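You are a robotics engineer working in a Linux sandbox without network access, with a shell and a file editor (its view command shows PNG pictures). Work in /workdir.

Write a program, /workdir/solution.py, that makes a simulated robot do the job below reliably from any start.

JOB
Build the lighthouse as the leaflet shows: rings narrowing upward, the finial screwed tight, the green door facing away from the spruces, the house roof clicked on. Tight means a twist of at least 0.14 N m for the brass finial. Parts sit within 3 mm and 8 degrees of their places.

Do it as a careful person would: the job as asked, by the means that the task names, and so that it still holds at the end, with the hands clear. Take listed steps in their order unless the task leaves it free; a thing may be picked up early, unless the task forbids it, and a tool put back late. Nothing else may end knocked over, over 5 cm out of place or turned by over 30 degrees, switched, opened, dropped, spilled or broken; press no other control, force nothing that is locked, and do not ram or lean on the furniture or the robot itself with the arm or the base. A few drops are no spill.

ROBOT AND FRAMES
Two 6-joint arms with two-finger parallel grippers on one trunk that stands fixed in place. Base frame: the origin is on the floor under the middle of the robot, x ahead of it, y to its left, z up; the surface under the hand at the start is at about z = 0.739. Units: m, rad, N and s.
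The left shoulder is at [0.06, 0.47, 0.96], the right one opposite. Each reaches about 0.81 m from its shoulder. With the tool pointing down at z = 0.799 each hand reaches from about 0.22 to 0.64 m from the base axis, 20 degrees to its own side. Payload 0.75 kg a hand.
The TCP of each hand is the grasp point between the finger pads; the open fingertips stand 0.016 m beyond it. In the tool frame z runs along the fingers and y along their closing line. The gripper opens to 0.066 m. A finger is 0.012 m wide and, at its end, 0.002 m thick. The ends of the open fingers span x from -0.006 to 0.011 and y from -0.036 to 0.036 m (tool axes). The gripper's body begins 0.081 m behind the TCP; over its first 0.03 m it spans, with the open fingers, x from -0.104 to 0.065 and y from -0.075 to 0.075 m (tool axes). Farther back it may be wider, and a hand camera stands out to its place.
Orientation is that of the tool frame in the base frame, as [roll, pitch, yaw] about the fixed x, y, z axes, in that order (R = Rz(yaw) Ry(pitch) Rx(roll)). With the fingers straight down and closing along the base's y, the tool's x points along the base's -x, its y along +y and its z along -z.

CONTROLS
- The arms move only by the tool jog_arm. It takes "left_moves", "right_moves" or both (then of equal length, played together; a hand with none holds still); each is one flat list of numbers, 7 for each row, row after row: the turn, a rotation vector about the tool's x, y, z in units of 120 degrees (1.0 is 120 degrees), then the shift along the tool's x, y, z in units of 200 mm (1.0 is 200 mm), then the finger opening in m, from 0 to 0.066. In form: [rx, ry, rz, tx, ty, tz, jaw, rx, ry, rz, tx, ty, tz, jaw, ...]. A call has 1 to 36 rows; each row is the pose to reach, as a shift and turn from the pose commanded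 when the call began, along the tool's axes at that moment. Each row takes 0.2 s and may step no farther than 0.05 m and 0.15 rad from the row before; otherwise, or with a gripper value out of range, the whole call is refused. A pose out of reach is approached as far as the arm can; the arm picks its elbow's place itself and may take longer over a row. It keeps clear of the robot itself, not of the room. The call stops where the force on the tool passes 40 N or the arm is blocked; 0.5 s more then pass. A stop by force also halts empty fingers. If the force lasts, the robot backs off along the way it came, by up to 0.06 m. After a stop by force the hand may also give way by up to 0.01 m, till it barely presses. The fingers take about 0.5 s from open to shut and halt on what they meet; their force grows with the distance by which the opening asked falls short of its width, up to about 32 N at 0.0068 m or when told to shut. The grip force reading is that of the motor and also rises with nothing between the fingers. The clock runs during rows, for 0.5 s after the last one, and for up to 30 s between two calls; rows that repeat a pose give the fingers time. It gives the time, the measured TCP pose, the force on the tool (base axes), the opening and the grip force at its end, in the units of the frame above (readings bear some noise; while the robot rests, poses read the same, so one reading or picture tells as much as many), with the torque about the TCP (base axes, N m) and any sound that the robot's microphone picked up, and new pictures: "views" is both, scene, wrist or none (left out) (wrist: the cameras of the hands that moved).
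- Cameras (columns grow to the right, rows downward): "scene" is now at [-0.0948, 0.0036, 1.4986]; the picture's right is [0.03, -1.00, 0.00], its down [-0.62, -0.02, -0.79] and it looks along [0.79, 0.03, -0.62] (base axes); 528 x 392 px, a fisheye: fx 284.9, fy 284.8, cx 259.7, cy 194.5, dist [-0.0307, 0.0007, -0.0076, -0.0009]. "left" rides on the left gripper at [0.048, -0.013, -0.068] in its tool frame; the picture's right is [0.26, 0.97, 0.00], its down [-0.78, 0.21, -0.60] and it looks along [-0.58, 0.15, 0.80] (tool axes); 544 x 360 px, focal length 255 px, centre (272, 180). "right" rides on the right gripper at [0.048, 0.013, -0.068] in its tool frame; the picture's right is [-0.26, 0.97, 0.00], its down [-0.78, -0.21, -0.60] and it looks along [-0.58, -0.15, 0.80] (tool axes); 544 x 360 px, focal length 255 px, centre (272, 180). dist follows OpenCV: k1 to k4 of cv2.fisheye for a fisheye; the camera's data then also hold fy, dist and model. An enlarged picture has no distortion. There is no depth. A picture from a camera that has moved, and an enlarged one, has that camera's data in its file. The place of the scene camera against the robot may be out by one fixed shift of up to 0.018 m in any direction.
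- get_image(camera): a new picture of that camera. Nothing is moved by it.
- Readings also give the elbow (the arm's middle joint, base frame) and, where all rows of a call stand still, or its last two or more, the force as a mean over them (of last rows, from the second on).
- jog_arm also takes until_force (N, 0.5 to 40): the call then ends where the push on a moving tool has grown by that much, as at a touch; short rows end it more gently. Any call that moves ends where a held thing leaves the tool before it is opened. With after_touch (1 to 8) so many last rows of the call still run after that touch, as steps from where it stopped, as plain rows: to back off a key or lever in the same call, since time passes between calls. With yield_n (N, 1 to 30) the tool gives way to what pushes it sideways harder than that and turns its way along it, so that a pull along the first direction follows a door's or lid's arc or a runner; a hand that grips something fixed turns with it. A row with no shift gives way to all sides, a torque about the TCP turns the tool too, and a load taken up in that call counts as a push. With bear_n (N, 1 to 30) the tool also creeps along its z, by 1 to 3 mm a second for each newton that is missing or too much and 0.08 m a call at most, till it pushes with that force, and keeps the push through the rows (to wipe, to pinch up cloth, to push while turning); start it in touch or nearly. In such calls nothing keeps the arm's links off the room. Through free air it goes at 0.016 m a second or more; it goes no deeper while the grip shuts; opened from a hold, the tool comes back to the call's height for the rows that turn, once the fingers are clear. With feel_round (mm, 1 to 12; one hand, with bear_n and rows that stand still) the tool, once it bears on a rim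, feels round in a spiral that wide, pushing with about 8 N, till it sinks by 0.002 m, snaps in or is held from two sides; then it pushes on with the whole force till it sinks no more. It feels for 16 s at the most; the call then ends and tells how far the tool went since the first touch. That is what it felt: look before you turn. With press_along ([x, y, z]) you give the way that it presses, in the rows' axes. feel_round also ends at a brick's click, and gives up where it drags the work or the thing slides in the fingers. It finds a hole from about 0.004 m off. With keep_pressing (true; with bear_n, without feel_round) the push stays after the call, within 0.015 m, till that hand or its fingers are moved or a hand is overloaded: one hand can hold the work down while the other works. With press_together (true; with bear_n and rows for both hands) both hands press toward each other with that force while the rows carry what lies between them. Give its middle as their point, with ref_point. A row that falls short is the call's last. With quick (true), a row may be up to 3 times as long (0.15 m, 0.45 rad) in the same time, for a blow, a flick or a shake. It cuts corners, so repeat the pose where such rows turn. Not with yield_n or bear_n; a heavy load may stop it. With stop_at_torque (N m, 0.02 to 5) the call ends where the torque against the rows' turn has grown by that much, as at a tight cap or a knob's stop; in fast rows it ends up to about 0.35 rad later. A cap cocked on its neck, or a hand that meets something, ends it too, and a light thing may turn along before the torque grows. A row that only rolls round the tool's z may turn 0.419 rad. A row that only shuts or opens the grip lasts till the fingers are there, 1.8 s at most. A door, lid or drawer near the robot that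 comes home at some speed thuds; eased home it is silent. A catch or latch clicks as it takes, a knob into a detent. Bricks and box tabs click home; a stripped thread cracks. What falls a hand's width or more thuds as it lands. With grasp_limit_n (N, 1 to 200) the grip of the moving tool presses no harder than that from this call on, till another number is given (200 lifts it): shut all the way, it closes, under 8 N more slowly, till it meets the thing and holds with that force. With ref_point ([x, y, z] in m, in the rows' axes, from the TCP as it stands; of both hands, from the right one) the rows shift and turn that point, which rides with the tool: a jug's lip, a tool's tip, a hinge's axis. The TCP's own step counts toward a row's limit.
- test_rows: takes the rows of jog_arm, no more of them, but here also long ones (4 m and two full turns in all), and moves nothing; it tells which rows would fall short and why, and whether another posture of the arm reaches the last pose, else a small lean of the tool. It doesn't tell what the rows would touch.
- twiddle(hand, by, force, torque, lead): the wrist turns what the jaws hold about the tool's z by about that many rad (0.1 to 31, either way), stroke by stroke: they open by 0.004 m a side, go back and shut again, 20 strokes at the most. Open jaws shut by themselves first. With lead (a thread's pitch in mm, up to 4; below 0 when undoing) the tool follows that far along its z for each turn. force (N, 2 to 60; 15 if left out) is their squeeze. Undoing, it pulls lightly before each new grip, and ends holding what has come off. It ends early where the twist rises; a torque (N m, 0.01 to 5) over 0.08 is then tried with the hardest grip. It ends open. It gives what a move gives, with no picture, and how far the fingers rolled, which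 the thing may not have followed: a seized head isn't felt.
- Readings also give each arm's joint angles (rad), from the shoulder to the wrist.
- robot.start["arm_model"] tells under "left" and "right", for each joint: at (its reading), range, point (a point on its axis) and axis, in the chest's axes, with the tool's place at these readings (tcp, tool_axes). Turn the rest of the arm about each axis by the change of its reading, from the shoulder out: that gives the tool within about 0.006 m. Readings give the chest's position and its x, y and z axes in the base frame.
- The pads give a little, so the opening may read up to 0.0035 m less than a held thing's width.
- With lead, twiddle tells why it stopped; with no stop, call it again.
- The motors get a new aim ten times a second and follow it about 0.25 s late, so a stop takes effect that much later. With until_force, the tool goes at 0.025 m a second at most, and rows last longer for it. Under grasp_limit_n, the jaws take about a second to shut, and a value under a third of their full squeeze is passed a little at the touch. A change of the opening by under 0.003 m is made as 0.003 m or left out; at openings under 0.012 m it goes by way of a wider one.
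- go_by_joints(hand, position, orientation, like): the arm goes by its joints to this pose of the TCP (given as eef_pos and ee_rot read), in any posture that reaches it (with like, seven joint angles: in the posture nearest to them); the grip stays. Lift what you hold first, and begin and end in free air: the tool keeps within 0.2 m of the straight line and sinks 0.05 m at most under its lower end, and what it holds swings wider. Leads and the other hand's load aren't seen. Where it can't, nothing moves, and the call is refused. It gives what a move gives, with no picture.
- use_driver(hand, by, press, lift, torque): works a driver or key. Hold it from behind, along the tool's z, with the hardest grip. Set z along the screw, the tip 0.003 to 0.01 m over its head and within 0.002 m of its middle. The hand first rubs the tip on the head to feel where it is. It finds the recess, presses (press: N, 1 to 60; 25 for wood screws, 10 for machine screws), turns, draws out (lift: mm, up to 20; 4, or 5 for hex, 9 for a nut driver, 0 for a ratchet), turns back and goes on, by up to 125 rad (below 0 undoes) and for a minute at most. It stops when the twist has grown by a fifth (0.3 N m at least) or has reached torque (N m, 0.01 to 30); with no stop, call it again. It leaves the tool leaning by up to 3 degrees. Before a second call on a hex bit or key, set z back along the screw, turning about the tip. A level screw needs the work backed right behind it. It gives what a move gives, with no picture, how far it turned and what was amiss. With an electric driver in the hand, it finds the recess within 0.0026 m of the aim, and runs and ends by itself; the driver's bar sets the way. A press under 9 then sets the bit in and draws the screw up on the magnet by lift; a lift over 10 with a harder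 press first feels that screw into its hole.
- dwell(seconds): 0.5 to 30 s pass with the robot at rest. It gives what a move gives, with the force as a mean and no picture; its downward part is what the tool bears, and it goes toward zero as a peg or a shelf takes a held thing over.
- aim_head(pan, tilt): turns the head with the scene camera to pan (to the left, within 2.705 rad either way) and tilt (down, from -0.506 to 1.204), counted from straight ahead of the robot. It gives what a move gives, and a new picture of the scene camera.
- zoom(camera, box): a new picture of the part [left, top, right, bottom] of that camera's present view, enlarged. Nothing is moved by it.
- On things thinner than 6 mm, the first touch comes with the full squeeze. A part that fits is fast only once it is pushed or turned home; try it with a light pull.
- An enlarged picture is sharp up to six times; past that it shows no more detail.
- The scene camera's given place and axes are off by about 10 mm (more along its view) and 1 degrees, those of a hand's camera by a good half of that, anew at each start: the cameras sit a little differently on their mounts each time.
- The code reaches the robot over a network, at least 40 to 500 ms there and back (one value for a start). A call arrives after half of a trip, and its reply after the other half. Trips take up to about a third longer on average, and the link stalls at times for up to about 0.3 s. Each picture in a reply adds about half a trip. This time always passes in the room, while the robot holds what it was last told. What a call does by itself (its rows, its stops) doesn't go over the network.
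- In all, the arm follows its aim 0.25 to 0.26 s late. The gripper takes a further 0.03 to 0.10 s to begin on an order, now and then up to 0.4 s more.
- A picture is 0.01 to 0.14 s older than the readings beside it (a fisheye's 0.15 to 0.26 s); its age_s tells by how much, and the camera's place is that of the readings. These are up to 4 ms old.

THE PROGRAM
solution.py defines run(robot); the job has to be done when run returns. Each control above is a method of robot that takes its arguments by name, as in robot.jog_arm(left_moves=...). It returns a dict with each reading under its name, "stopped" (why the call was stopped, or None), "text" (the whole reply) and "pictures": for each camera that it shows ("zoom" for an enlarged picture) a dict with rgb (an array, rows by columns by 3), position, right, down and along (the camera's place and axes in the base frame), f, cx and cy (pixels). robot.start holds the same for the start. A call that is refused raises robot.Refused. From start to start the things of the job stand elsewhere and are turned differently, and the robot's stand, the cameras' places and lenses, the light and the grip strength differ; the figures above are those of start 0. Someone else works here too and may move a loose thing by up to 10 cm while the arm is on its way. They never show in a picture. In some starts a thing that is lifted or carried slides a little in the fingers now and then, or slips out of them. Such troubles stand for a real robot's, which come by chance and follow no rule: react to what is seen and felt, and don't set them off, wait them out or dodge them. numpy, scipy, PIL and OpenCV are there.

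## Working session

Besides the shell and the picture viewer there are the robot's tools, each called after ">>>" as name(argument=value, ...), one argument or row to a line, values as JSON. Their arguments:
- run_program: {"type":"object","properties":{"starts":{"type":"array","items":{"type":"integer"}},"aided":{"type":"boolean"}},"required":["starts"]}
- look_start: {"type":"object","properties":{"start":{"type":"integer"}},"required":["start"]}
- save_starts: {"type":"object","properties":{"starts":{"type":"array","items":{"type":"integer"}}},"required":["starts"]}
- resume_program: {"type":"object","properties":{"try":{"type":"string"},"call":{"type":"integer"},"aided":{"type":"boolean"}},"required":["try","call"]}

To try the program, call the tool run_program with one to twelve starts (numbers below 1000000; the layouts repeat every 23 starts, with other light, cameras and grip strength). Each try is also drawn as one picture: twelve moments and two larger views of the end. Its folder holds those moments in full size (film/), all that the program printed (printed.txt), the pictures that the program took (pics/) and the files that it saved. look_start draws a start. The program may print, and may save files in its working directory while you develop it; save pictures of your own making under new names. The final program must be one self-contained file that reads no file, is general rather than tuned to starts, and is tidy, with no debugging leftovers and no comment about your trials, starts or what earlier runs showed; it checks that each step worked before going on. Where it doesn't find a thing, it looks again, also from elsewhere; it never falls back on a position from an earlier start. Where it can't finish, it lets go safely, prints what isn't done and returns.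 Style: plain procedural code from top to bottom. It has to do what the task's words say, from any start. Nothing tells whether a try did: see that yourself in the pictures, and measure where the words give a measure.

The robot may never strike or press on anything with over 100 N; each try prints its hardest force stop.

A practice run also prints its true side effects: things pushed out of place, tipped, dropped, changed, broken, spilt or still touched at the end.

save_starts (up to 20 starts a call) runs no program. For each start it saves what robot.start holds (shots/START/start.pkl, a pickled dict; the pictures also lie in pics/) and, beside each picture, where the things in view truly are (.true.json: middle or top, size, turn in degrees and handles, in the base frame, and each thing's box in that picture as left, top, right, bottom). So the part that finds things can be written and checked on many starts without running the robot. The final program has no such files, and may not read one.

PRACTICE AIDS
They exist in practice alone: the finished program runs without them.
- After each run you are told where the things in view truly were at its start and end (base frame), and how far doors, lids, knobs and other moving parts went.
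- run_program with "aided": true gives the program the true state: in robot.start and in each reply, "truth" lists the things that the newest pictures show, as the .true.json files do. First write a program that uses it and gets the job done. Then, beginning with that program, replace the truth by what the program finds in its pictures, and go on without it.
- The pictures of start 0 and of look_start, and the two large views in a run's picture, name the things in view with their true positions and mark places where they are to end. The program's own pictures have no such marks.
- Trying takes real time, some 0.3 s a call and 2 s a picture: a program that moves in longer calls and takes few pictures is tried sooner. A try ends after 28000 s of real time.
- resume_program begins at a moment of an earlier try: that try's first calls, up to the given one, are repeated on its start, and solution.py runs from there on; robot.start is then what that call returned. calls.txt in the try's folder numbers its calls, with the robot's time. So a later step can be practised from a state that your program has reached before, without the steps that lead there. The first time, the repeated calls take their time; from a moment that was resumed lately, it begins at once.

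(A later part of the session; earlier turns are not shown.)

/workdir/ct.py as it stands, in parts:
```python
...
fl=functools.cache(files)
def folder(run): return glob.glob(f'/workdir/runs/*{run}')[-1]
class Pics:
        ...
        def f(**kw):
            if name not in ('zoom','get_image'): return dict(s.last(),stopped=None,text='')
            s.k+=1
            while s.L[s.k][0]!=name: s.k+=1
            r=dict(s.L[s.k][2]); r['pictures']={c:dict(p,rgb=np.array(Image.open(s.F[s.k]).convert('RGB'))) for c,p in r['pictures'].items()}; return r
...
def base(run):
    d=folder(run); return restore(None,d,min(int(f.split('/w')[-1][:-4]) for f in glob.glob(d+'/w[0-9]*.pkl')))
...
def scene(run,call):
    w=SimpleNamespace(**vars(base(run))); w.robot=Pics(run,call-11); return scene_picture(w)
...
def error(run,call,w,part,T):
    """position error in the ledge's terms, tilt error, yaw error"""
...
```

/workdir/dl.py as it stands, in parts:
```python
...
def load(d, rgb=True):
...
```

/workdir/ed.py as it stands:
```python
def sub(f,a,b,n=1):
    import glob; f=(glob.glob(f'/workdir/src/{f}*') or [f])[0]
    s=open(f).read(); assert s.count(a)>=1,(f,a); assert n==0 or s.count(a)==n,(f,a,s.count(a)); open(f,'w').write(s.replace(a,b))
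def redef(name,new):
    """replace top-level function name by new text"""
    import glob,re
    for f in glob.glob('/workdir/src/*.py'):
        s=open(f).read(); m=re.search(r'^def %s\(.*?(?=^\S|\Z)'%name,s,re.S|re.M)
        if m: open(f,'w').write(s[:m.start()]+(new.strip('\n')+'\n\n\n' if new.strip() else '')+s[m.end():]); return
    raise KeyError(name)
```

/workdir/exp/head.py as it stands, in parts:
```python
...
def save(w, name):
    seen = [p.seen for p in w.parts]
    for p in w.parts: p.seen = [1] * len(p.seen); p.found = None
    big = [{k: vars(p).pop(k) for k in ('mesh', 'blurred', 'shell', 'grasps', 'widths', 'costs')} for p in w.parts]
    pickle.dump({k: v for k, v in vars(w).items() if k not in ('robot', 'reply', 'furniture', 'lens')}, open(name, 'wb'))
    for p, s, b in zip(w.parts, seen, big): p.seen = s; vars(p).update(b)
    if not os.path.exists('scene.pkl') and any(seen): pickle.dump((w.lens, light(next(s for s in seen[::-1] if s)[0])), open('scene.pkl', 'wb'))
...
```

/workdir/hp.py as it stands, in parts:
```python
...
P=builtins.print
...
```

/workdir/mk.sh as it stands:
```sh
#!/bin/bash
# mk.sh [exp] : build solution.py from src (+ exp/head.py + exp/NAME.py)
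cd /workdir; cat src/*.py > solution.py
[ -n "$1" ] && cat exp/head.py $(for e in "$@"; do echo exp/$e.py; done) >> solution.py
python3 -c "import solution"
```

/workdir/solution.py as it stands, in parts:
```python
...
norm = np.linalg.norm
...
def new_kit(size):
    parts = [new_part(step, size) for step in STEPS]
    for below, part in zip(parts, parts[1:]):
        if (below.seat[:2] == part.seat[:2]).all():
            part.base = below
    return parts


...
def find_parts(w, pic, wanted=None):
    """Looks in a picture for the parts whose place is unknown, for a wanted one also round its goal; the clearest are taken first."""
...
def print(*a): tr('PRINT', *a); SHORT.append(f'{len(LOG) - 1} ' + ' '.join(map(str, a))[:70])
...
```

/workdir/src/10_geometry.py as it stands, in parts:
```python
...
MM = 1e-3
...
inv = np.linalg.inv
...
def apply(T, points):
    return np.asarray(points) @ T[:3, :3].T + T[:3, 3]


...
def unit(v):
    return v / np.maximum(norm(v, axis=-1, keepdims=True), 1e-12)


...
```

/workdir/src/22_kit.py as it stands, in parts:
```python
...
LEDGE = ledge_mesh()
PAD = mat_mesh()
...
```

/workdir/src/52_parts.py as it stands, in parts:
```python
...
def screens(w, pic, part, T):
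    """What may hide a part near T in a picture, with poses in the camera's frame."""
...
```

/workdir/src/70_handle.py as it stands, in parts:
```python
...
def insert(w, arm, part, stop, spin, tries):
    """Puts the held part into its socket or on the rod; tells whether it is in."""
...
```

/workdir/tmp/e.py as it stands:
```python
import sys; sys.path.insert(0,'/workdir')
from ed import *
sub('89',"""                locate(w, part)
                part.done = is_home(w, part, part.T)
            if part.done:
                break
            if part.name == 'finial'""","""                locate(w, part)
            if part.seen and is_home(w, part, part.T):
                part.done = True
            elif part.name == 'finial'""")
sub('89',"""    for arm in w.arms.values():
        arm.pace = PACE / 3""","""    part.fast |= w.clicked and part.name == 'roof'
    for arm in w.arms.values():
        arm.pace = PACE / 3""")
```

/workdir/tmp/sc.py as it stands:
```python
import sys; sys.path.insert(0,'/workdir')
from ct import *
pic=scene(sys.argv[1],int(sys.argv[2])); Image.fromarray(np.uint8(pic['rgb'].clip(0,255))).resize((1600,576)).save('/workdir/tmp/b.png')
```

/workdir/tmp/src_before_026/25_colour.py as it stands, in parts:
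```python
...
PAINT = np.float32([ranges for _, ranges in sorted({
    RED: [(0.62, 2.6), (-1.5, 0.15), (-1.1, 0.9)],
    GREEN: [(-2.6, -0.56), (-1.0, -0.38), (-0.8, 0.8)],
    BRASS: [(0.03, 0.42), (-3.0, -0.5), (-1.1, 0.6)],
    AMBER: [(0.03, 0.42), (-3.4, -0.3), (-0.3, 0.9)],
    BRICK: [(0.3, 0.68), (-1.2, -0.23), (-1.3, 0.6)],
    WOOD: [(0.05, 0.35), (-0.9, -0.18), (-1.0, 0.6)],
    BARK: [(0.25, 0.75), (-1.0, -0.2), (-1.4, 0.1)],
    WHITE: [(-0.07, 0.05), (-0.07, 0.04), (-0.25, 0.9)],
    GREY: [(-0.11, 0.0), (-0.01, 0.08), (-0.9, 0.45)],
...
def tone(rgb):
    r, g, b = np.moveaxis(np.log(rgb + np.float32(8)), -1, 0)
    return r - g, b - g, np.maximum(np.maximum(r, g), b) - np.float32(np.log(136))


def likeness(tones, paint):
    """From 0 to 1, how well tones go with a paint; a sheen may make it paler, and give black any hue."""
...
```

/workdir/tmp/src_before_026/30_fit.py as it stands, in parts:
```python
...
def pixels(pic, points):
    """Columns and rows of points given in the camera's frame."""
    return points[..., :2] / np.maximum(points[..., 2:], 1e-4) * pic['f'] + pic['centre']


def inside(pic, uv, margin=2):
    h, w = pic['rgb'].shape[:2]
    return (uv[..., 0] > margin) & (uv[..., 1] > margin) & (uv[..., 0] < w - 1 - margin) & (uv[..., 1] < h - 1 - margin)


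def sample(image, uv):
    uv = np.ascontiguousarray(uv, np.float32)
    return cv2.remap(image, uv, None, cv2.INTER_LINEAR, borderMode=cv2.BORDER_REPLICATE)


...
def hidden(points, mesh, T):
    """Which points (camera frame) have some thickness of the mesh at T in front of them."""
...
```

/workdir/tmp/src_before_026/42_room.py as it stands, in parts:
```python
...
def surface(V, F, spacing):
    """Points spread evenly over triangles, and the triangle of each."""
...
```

View /workdir/tmp/a.png

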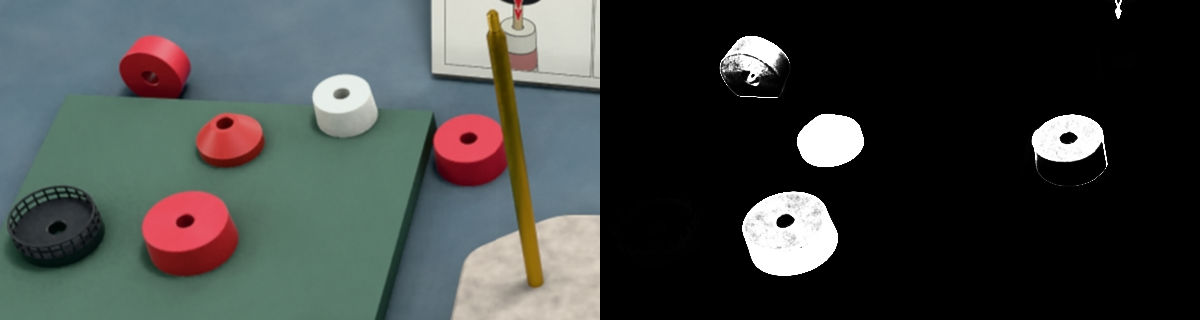

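```bash
cd /workdir && cat > tmp/col1.py <<'E'
# tones of paints on found parts in the head mosaics -> tmp/col/RUN.pkl
import sys; sys.path.insert(0,'/workdir')
from ct import *
run=sys.argv[1]; d=folder(run); k=min(int(f.split('/w')[-1][:-4]) for f in glob.glob(d+'/w[0-9]*.pkl'))
w=base(run); pic=scene(run,k); C=inv(pic['camera']); out={}
def take(name,mesh,T,others):
    points, face = surface(mesh['V'], mesh['F'], 2 * MM); Pp = apply(T, points)
    area = -((unit(mesh['N'][face] @ T[:3, :3].T)) * unit(Pp)).sum(1)
    seen = (area > 0.3) & inside(pic, pixels(pic, Pp)) & (mesh['paint'][face] < WIRE)
    for other, U in [(mesh, T), *others]: seen[seen] = ~hidden(Pp[seen], other, U)
    if not seen.any(): return
    t=np.array(tone(sample(pic['rgb'], pixels(pic, Pp[None, seen]))[0])).T; pa=mesh['paint'][face[seen]]
    for p in set(pa): out.setdefault((int(p),name),[]).append(t[pa==p])
for p in w.parts:
    if p.T is not None: take('ring' if 'ring' in p.name else p.name,p.mesh,C@p.T,screens(w,pic,p,p.T))
things=[(p.mesh,C@p.T) for p in w.parts if p.T is not None]
take('ledge',LEDGE,C@w.ledge,things)
for m in w.mats: take('mat',PAD,C@m,things)
os.makedirs('/workdir/tmp/col',exist_ok=True); pickle.dump({k:np.concatenate(v) for k,v in out.items()},open(f'/workdir/tmp/col/{run}.pkl','wb'))
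E
cat par.sh; cat tmp/RUNS; (ls runs | grep -E "^02[89]" | grep -v 028_start18; cat tmp/RUNS | tr ' ' '\n') | tr '\n' ' ' > tmp/RUNS2; time ./par.sh tmp/col1.py $(cat tmp/RUNS2) | tail -5
cat > tmp/col2.py <<'E'
import sys; sys.path.insert(0,'/workdir')
from ct import *
D={os.path.basename(f)[:-4]:pickle.load(open(f,'rb')) for f in glob.glob(f'/workdir/tmp/{sys.argv[1]}/*.pkl')}
names='RED GREEN BRASS AMBER BRICK WOOD BARK WHITE GREY BLACK STONE SHADE MAT SHEEN DARK'.split(); N={getattr(S,n):n for n in names}
for key in sorted({k for d in D.values() for k in d}):
    R={r:d[key] for r,d in D.items() if key in d and len(d[key])>15}
    if not R: continue
    lo=np.array([np.percentile(v,25,axis=0) for v in R.values()]); hi=np.array([np.percentile(v,75,axis=0) for v in R.values()])
    al={r:likeness(v.T,key[0]).mean() for r,v in R.items()}; worst=sorted(al,key=al.get)[:2]
    P(f'{N[key[0]]:6s}{key[1]:10s}',*[f'{lo[:,k].min():5.2f}..{hi[:,k].max():5.2f} ({PAINT[key[0],k,0]:5.2f},{PAINT[key[0],k,1]:5.2f}) |' for k in range(3)],f'med {np.median(list(al.values())):.2f}',*[f'{r[9:]}:{al[r]:.2f}' for r in worst])
E
python3 tmp/col2.py col
```

```text
#!/bin/bash
# par.sh script args... : run script on each arg, two at a time
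export OMP_NUM_THREADS=1 OPENBLAS_NUM_THREADS=1
s=$1; shift; printf '%s\n' "$@" | xargs -P2 -n1 python3 $s
019_start0 019_start3 019_start5 019_start7 020_start2 020_start4 020_start6 020_start9 021_start1 021_start8 021_start10 021_start11 027_start33 027_start24 027_start26 027_start29
RED   dome        0.76.. 1.71 ( 0.62, 2.60) | -0.68.. 0.09 (-1.50, 0.15) | -0.22.. 0.59 (-1.10, 0.90) | med 0.99 33:0.90 14:0.92
RED   ring        0.74.. 1.69 ( 0.62, 2.60) | -1.26.. 0.16 (-1.50, 0.15) | -0.17.. 0.64 (-1.10, 0.90) | med 0.98 29:0.89 20:0.91
RED   roof        0.90.. 1.59 ( 0.62, 2.60) | -0.83.. 0.08 (-1.50, 0.15) | -0.41.. 0.60 (-1.10, 0.90) | med 0.98 13:0.92 18:0.96
RED   shed        0.43.. 1.85 ( 0.62, 2.60) | -1.00.. 0.21 (-1.50, 0.15) | -0.43.. 0.61 (-1.10, 0.90) | med 0.81 33:0.41 3:0.64
GREEN house      -2.02..-0.63 (-2.60,-0.56) | -0.71..-0.31 (-1.00,-0.38) | -0.87..-0.33 (-0.80, 0.80) | med 0.85 0:0.75 13:0.81
GREEN spruce     -1.80..-0.72 (-2.60,-0.56) | -0.80..-0.41 (-1.00,-0.38) | -0.37.. 0.31 (-0.80, 0.80) | med 0.97 21:0.88 18:0.88
BRASS bell post   0.03.. 0.31 ( 0.03, 0.42) | -2.33..-0.61 (-3.00,-0.50) | -0.88.. 0.19 (-1.10, 0.60) | med 0.95 13:0.82 26:0.86
BRASS finial      0.02.. 0.37 ( 0.03, 0.42) | -2.32..-0.41 (-3.00,-0.50) | -0.73.. 0.57 (-1.10, 0.60) | med 0.91 20:0.87 13:0.87
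BRASS ledge       0.10.. 0.33 ( 0.03, 0.42) | -2.31..-0.95 (-3.00,-0.50) | -0.59.. 0.07 (-1.10, 0.60) | med 0.99 18:0.96 19:0.96
AMBER lens        0.08.. 0.29 ( 0.03, 0.42) | -2.76..-0.38 (-3.40,-0.30) | -0.03.. 0.64 (-0.30, 0.90) | med 0.99 15:0.95 1:0.96
BRICK chimney     0.33.. 0.64 ( 0.30, 0.68) | -1.36..-0.26 (-1.20,-0.23) | -0.79.. 0.39 (-1.30, 0.60) | med 0.90 14:0.46 26:0.82
WOOD  bell post  -0.14.. 0.12 ( 0.05, 0.35) | -0.61..-0.06 (-0.90,-0.18) | -1.50.. 0.12 (-1.00, 0.60) | med 0.52 10:0.46 0:0.52
WOOD  spruce     -0.47.. 0.19 ( 0.05, 0.35) | -0.71..-0.16 (-0.90,-0.18) | -1.13.. 0.53 (-1.00, 0.60) | med 0.76 20:0.31 7:0.50
BARK  spruce     -0.32.. 0.46 ( 0.25, 0.75) | -1.02..-0.24 (-1.00,-0.20) | -1.33..-0.17 (-1.40, 0.10) | med 0.69 18:0.47 11:0.49
WHITE bell post  -0.08..-0.01 (-0.07, 0.05) | -0.25.. 0.01 (-0.07, 0.04) | -0.27.. 0.60 (-0.25, 0.90) | med 0.92 16:0.59 3:0.66
WHITE house      -0.09.. 0.06 (-0.07, 0.05) | -0.07.. 0.02 (-0.07, 0.04) | -0.05.. 0.68 (-0.25, 0.90) | med 0.95 0:0.84 1:0.87
WHITE ring       -0.08.. 0.06 (-0.07, 0.05) | -0.07.. 0.04 (-0.07, 0.04) | -0.00.. 0.68 (-0.25, 0.90) | med 0.98 17:0.96 13:0.96
WHITE shed       -0.08.. 0.02 (-0.07, 0.05) | -0.07.. 0.02 (-0.07, 0.04) | -0.51.. 0.64 (-0.25, 0.90) | med 0.85 1:0.54 24:0.56
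GREY  plinth     -0.07..-0.03 (-0.11, 0.00) |  0.01.. 0.07 (-0.01, 0.08) | -0.19.. 0.32 (-0.90, 0.45) | med 0.95 33:0.90 0:0.90
BLACK gallery    -0.16..-0.03 (-0.15, 0.06) |  0.02.. 0.10 (-0.06, 0.09) | -1.17..-0.63 (-3.00,-0.15) | med 0.99 21:0.97 29:0.98
BLACK shed       -0.64..-0.01 (-0.15, 0.06) | -0.03.. 0.41 (-0.06, 0.09) | -1.51.. 0.08 (-3.00,-0.15) | med 0.95 7:0.76 11:0.85
STONE ledge       0.04.. 0.06 ( 0.00, 0.10) | -0.07..-0.04 (-0.11,-0.02) |  0.39.. 0.50 ( 0.10, 0.80) | med 0.92 29:0.86 11:0.91
SHADE ledge      -0.04.. 0.05 (-0.12, 0.20) | -0.05.. 0.04 (-0.20, 0.12) | -0.88..-0.24 (-1.30, 0.00) | med 1.00 29:0.88 18:0.96
MAT   mat        -0.36..-0.24 (-0.45,-0.19) | -0.17..-0.10 (-0.24,-0.05) | -0.13.. 0.08 (-0.40, 0.50) | med 0.96 33:0.92 3:0.95
SHEEN finial     -0.15.. 0.26 (-0.40, 0.60) | -2.36..-0.57 (-3.00,-0.30) | -0.88.. 0.26 (-3.00, 0.70) | med 0.99 8:0.89 16:0.89
DARK  gallery    -0.95..-0.45 (-1.20, 0.60) | -0.25.. 0.44 (-0.60, 0.70) | -1.82..-1.41 (-3.00,-0.55) | med 1.00 7:1.00 9:1.00
DARK  house      -0.74..-0.11 (-1.20, 0.60) |  0.02.. 0.31 (-0.60, 0.70) | -1.00..-0.14 (-3.00,-0.55) | med 0.81 0:0.50 14:0.52
DARK  ledge       0.06.. 0.34 (-1.20, 0.60) | -0.48..-0.06 (-0.60, 0.70) | -1.54.. 0.46 (-3.00,-0.55) | med 0.88 29:0.36 22:0.79
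DARK  mat        -1.16..-0.44 (-1.20, 0.60) | -0.26.. 0.04 (-0.60, 0.70) | -1.42..-0.70 (-3.00,-0.55) | med 0.88 0:0.79 2:0.83
real	0m48.063s
user	1m22.492s
sys	0m6.363s
```

```bash
cd /workdir && python3 - <<'E'
import pickle,numpy as np,sys
sys.path.insert(0,'/workdir')
import solution as S
for r,k in (('028_start14',(S.BRICK,'chimney')),('027_start33',(S.RED,'shed')),('028_start16',(S.WHITE,'bell post')),('021_start1',(S.WHITE,'shed')),('027_start26',(S.BRICK,'chimney'))):
    v=pickle.load(open(f'tmp/col/{r}.pkl','rb'))[k]; print(r,k,len(v),np.round(np.percentile(v,[10,50,90],axis=0).T,2).tolist())
import glob
for k in ((S.RED,'ring'),(S.BRICK,'chimney'),(S.GREEN,'spruce'),(S.AMBER,'lens')):
    print(k); 
    for j in (0,1): print('  ',np.round(sorted(float(np.median(pickle.load(open(f,'rb'))[k][:,j])) for f in glob.glob('tmp/col/*.pkl')),2).tolist())
E
cat > tmp/det2.py <<'E'
# head detection on the mosaic of a run, against truth
import sys,time,resource; sys.path.insert(0,'/workdir')
from ct import *
run=sys.argv[1]; d=folder(run); k=min(int(f.split('/w')[-1][:-4]) for f in glob.glob(d+'/w[0-9]*.pkl'))
w=base(run); pic=scene(run,k); old=[(p.name,p.T) for p in w.parts]; w.parts=new_kit(w.size); t=time.time(); S.find_parts(w,pic); out=[]
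for q in w.parts:
    if q.T is None: out.append(f'{q.name} MISSING'); continue
    e=error(run,k,w,q,q.T) if 'truth' in fl(run)[1][0][2] else None
    if e is not None and (norm(e[:3])>6 or 12<abs(e[3]) and not (abs(e[3])>168 and q.name in ('lens',)) or abs(e[4])>6): out.append(f'{q.name} {np.round(e).astype(int).tolist()}')
    if e is None and min([norm((T-q.T)[:3,3]) for n,T in old if n==q.name and T is not None]+[1])>.004: out.append(f'{q.name} changed')
    if q.found.support<.72: out.append(f'({q.name} {q.found.support:.2f})')
P(run,f'{time.time()-t:.0f}s {resource.getrusage(0).ru_maxrss//1024}MB mean {np.mean([q.found.support for q in w.parts if q.T is not None]):.3f}',*out)
E
time ./par.sh tmp/det2.py $(cat tmp/RUNS2) | sort > tmp/det2_a.txt; cat tmp/det2_a.txt
```

```text
028_start14 (4, 'chimney') 110 [[0.27, 0.54, 0.57], [-1.41, -1.27, -0.31], [-0.62, -0.42, 0.28]]
027_start33 (0, 'shed') 21 [[0.42, 1.12, 1.72], [0.03, 0.1, 0.27], [-0.23, -0.17, -0.05]]
028_start16 (7, 'bell post') 48 [[-0.24, -0.05, 0.08], [-0.46, -0.05, -0.0], [-0.08, 0.12, 0.26]]
021_start1 (7, 'shed') 116 [[-0.23, -0.05, -0.03], [-0.13, -0.04, -0.02], [-0.62, -0.31, -0.08]]
027_start26 (4, 'chimney') 219 [[0.22, 0.51, 0.56], [-0.57, -0.47, 0.04], [-0.77, -0.54, -0.01]]
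(0, 'ring')
   [0.84, 0.95, 0.96, 0.96, 0.97, 0.97, 1.0, 1.02, 1.03, 1.03, 1.04, 1.05, 1.06, 1.06, 1.06, 1.06, 1.08, 1.1, 1.12, 1.13, 1.14, 1.15, 1.16, 1.16, 1.19, 1.23, 1.3]
   [-0.44, -0.42, -0.4, -0.35, -0.34, -0.27, -0.24, -0.23, -0.19, -0.17, -0.16, -0.14, -0.14, -0.12, -0.11, -0.11, -0.1, -0.08, -0.08, -0.07, -0.06, -0.05, -0.02, 0.02, 0.04, 0.08, 0.15]
(4, 'chimney')
   [0.43, 0.44, 0.44, 0.45, 0.45, 0.45, 0.46, 0.46, 0.46, 0.48, 0.49, 0.5, 0.5, 0.5, 0.51, 0.51, 0.52, 0.53, 0.53, 0.54, 0.56, 0.57, 0.57, 0.59, 0.6, 0.62, 0.63]
   [-1.27, -1.06, -1.01, -0.96, -0.95, -0.91, -0.91, -0.87, -0.84, -0.83, -0.81, -0.78, -0.78, -0.75, -0.74, -0.74, -0.72, -0.66, -0.66, -0.64, -0.63, -0.62, -0.59, -0.58, -0.57, -0.47, -0.33]
(1, 'spruce')
   [-1.63, -1.56, -1.53, -1.46, -1.44, -1.43, -1.42, -1.34, -1.33, -1.32, -1.31, -1.28, -1.27, -1.25, -1.25, -1.24, -1.23, -1.22, -1.19, -1.18, -1.15, -1.13, -1.11, -1.09, -1.07, -1.05, -1.03]
   [-0.75, -0.7, -0.7, -0.68, -0.67, -0.66, -0.66, -0.66, -0.65, -0.65, -0.64, -0.64, -0.64, -0.64, -0.63, -0.62, -0.61, -0.58, -0.57, -0.56, -0.55, -0.52, -0.52, -0.5, -0.49, -0.48, -0.46]
(3, 'lens')
   [0.14, 0.15, 0.15, 0.15, 0.16, 0.16, 0.16, 0.16, 0.18, 0.18, 0.18, 0.18, 0.18, 0.19, 0.19, 0.2, 0.2, 0.2, 0.21, 0.21, 0.22, 0.23, 0.23, 0.24, 0.24, 0.25, 0.28]
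   [-2.08, -2.08, -2.08, -2.07, -2.03, -2.03, -2.0, -1.99, -1.97, -1.95, -1.92, -1.91, -1.88, -1.85, -1.84, -1.68, -1.67, -1.63, -1.56, -1.52, -1.52, -1.43, -1.36, -1.35, -1.34, -1.32, -1.12]
019_start0 15s 409MB mean 0.887
019_start3 25s 421MB mean 0.895
019_start5 20s 413MB mean 0.905
019_start7 27s 412MB mean 0.895
020_start2 29s 410MB mean 0.898 bell post changed
020_start4 18s 409MB mean 0.893 spruce changed
020_start6 18s 411MB mean 0.893
020_start9 39s 405MB mean 0.876 house [6, 0, -2, 90, 0] (house 0.58)
021_start1 19s 415MB mean 0.878
021_start10 25s 430MB mean 0.897 house [0, -1, 0, 0, -180]
021_start11 23s 411MB mean 0.911
021_start8 22s 416MB mean 0.884
027_start24 27s 409MB mean 0.880
027_start26 24s 416MB mean 0.888
027_start29 20s 419MB mean 0.870 shed [-10, 4, 1, 4, 0] large red ring [-9, 0, 0, 5, 0] medium red ring [-16, 0, 0, 1, 0] small red ring [-21, -1, 0, 0, 0] small white ring [-8, 0, -1, 0, 0] gallery [-9, 0, -1, 0, 0] dome [-19, -1, 1, 4, 0]
027_start33 32s 410MB mean 0.872 house [0, -1, -1, 0, 180] roof MISSING (dome 0.63)
028_start12 14s 387MB mean 0.900
028_start13 28s 387MB mean 0.858 medium red ring MISSING small red ring MISSING
028_start14 25s 387MB mean 0.879 spruce [-5, 1, 5, 1, 0] (chimney 0.59)
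028_start15 19s 387MB mean 0.895
028_start16 37s 388MB mean 0.867 plinth [1, 0, -2, 176, 0]
028_start17 16s 387MB mean 0.884
028_start19 15s 387MB mean 0.888
028_start20 25s 387MB mean 0.870 shed [6, 0, -1, 0, 1] large white ring [-7, 1, 1, -1, 0] small red ring [-4, 5, 1, -1, 0]
028_start21 17s 387MB mean 0.892
028_start22 30s 386MB mean 0.885 house [0, 0, 0, 0, 180]
029_start18 18s 386MB mean 0.903
real	6m6.235s
user	11m35.669s
sys	0m17.599s
```

```bash
cd /workdir; grep -E "found (roof|dome)" runs/027_start33/trace.txt | head -5; python3 - <<'E'
from ed import *
sub('25_','RED: [(0.62, 2.6), (-1.5, 0.15), (-1.1, 0.9)]','RED: [(0.58, 2.8), (-2.0, 1.0), (-1.1, 0.9)]')
sub('25_','GREEN: [(-2.6, -0.56), (-1.0, -0.38), (-0.8, 0.8)]','GREEN: [(-2.6, -0.56), (-1.2, -0.32), (-0.9, 0.8)]')
sub('25_','BRASS: [(0.03, 0.42)','BRASS: [(0.0, 0.44)')
sub('25_','BRICK: [(0.3, 0.68), (-1.2, -0.23)','BRICK: [(0.27, 0.75), (-1.7, -0.2)')
sub('25_','WHITE: [(-0.07, 0.05), (-0.07, 0.04), (-0.25, 0.9)]','WHITE: [(-0.08, 0.05), (-0.07, 0.04), (-0.35, 0.9)]')
E
./mk.sh bear; ./par.sh tmp/det2.py $(cat tmp/RUNS2) | sort > tmp/det2_b.txt; cat tmp/det2_b.txt; python3 tmp/sc.py 027_start33 85
```

```text
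86 found roof None
86 found dome [532.  229.4 738.4] tilt 15 0.57
187 found roof None
365 found roof None
367 found roof None
019_start0 16s 408MB mean 0.887
019_start3 25s 421MB mean 0.894
019_start5 20s 413MB mean 0.906
019_start7 26s 412MB mean 0.898
020_start2 29s 410MB mean 0.900 bell post changed
020_start4 19s 409MB mean 0.895 spruce changed
020_start6 18s 411MB mean 0.899
020_start9 38s 404MB mean 0.885
021_start1 18s 415MB mean 0.883
021_start10 23s 430MB mean 0.901 house [0, -1, 0, 0, -180]
021_start11 21s 411MB mean 0.911
021_start8 20s 416MB mean 0.895
027_start24 24s 409MB mean 0.887
027_start26 21s 416MB mean 0.892
027_start29 17s 419MB mean 0.882 shed [-10, 4, 1, 4, 0] large red ring [-9, 0, 0, 5, 0] medium red ring [-16, 0, 0, 1, 0] small red ring [-21, -1, 0, 0, 0] small white ring [-8, 0, -1, 0, 0] gallery [-9, 0, -1, 0, 0] dome [-19, -1, 1, 4, 0]
027_start33 18s 410MB mean 0.893 house [0, -1, -1, 0, 180] roof changed
028_start12 14s 387MB mean 0.903
028_start13 24s 388MB mean 0.871
028_start14 22s 387MB mean 0.896 spruce [-4, 1, 4, 1, 0]
028_start15 18s 387MB mean 0.893
028_start16 28s 387MB mean 0.874 plinth [1, 0, -2, 176, 0]
028_start17 17s 387MB mean 0.885
028_start19 15s 387MB mean 0.891
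028_start20 25s 387MB mean 0.882 bell post changed spruce changed shed [6, 0, -1, 0, 1] large white ring [-7, 1, 0, -1, 0] small red ring [-5, 5, 1, -1, 0]
028_start21 19s 387MB mean 0.896
028_start22 24s 387MB mean 0.886
029_start18 18s 387MB mean 0.906
```

View /workdir/tmp/b.png

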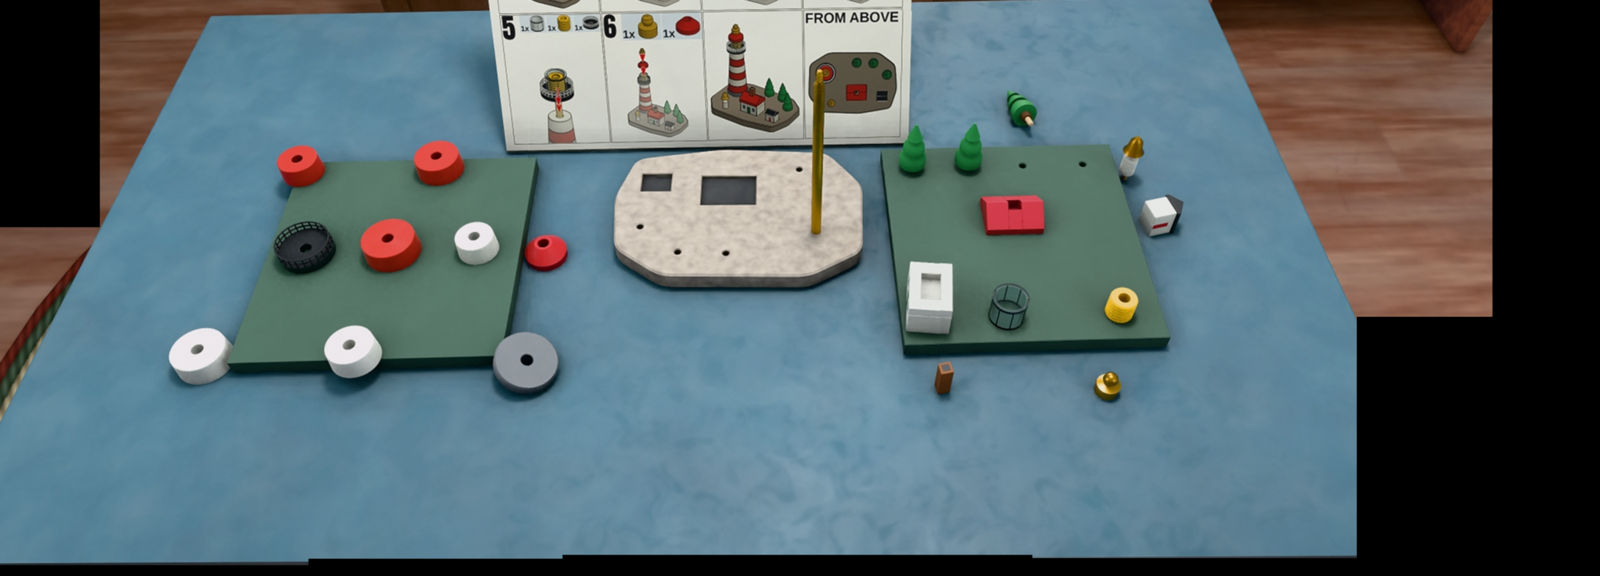

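```bash
cd /workdir && cat > tmp/sc2.py <<'E'
import sys; sys.path.insert(0,'/workdir')
from ct import *
ims=[]
for run in sys.argv[1:]:
    d=folder(run); k=min(int(f.split('/w')[-1][:-4]) for f in glob.glob(d+'/w[0-9]*.pkl'))
    pic=scene(run,k); im=np.uint8(pic['rgb'].clip(0,255))[:720,250:2250].copy(); cv2.putText(im,run,(10,40),0,1.2,(255,255,0),2); ims.append(cv2.resize(im,(1400,504),interpolation=cv2.INTER_AREA))
Image.fromarray(np.vstack(ims)).save('/workdir/tmp/b.png')
E
python3 tmp/sc2.py 028_start16 028_start22 029_start18; grep plan runs/028_start22/trace.txt runs/029_start18/trace.txt runs/028_start12/trace.txt; grep -h "found \(spruce\|bell\|shed\|house\|plinth\)" runs/028_start22/trace.txt runs/029_start18/trace.txt runs/028_start16/trace.txt
```

```text
runs/028_start22/trace.txt:85 plan bell post 1.1  g0.1r-22>-23G0
runs/028_start22/trace.txt:85 plan spruce 4.6  g1.5r52>52G0
runs/028_start22/trace.txt:85 plan spruce inf 
runs/028_start22/trace.txt:85 plan spruce inf 
runs/028_start22/trace.txt:85 plan shed inf 
runs/028_start22/trace.txt:85 plan house 1.9  g1.1r37>38G0
runs/029_start18/trace.txt:85 plan bell post 1.3  g0.1r-30>-30G0
runs/029_start18/trace.txt:85 plan spruce 1.8  g0.1r37>38G0
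runs/029_start18/trace.txt:85 plan spruce inf 
runs/029_start18/trace.txt:85 plan spruce 4.1  g0.3r24>-60G0
runs/029_start18/trace.txt:85 plan shed 0.9  g0.1r-7>-8G0
runs/029_start18/trace.txt:85 plan house 0.9  g0.1r15>15G0
runs/028_start12/trace.txt:84 plan bell post 14.7  g0.5r-37>47R g0.5r2>2R g1.5l32>-52G0
runs/028_start12/trace.txt:84 plan spruce 1.2  g0.1r-30>-30G0
runs/028_start12/trace.txt:84 plan spruce 1.8  g0.1r-38>-38G0
runs/028_start12/trace.txt:84 plan spruce 2.6  g0.2r-37>-38G0
runs/028_start12/trace.txt:84 plan shed 4.6  g1.0r-8>-8R g0.1l-15>-15G0
runs/028_start12/trace.txt:84 plan house 3.8  g0.0r-15>-15R g0.1l-30>-30G0
85 found bell post [ 675.1 -331.2  732.7] tilt 0 0.92
85 found spruce [ 659.2 -150.7  732.3] tilt 0 0.86
85 found spruce [ 581.6 -148.8  732.2] tilt 0 0.82
85 found spruce [ 667.4 -279.6  732.2] tilt 0 0.84
85 found shed [ 558.6 -401.7  749.1] tilt 0 0.87
85 found house [ 495.6 -204.6  749.2] tilt 0 0.80
85 found plinth [450.8 202.2 748.7] tilt 0 0.86
85 found bell post [ 697.5 -314.7  734.8] tilt 0 0.94
85 found spruce [ 629.2 -137.7  734.4] tilt 0 0.84
85 found spruce [ 445.2 -161.2  752.3] tilt 100 0.90
85 found spruce [ 549.7 -169.1  741. ] tilt 72 0.86
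85 found shed [ 626.6 -390.   751. ] tilt 0 0.84
85 found house [ 497.1 -280.   750.8] tilt 0 0.94
85 found plinth [393.  158.8 751.3] tilt 39 0.82
85 found bell post [ 704.9 -255.3  744.1] tilt 0 0.84
85 found spruce [ 650.7 -185.2  749.3] tilt 0 0.85
85 found spruce [ 655.3 -296.8  749.3] tilt 0 0.83
85 found spruce [ 653.  -241.   749.3] tilt 0 0.83
85 found shed [ 704.  -343.5  744. ] tilt 0 0.80
85 found house [ 521.7 -207.3  760.5] tilt 0 0.89
85 found plinth [490.5 167.6 754.5] tilt 176 0.72
```

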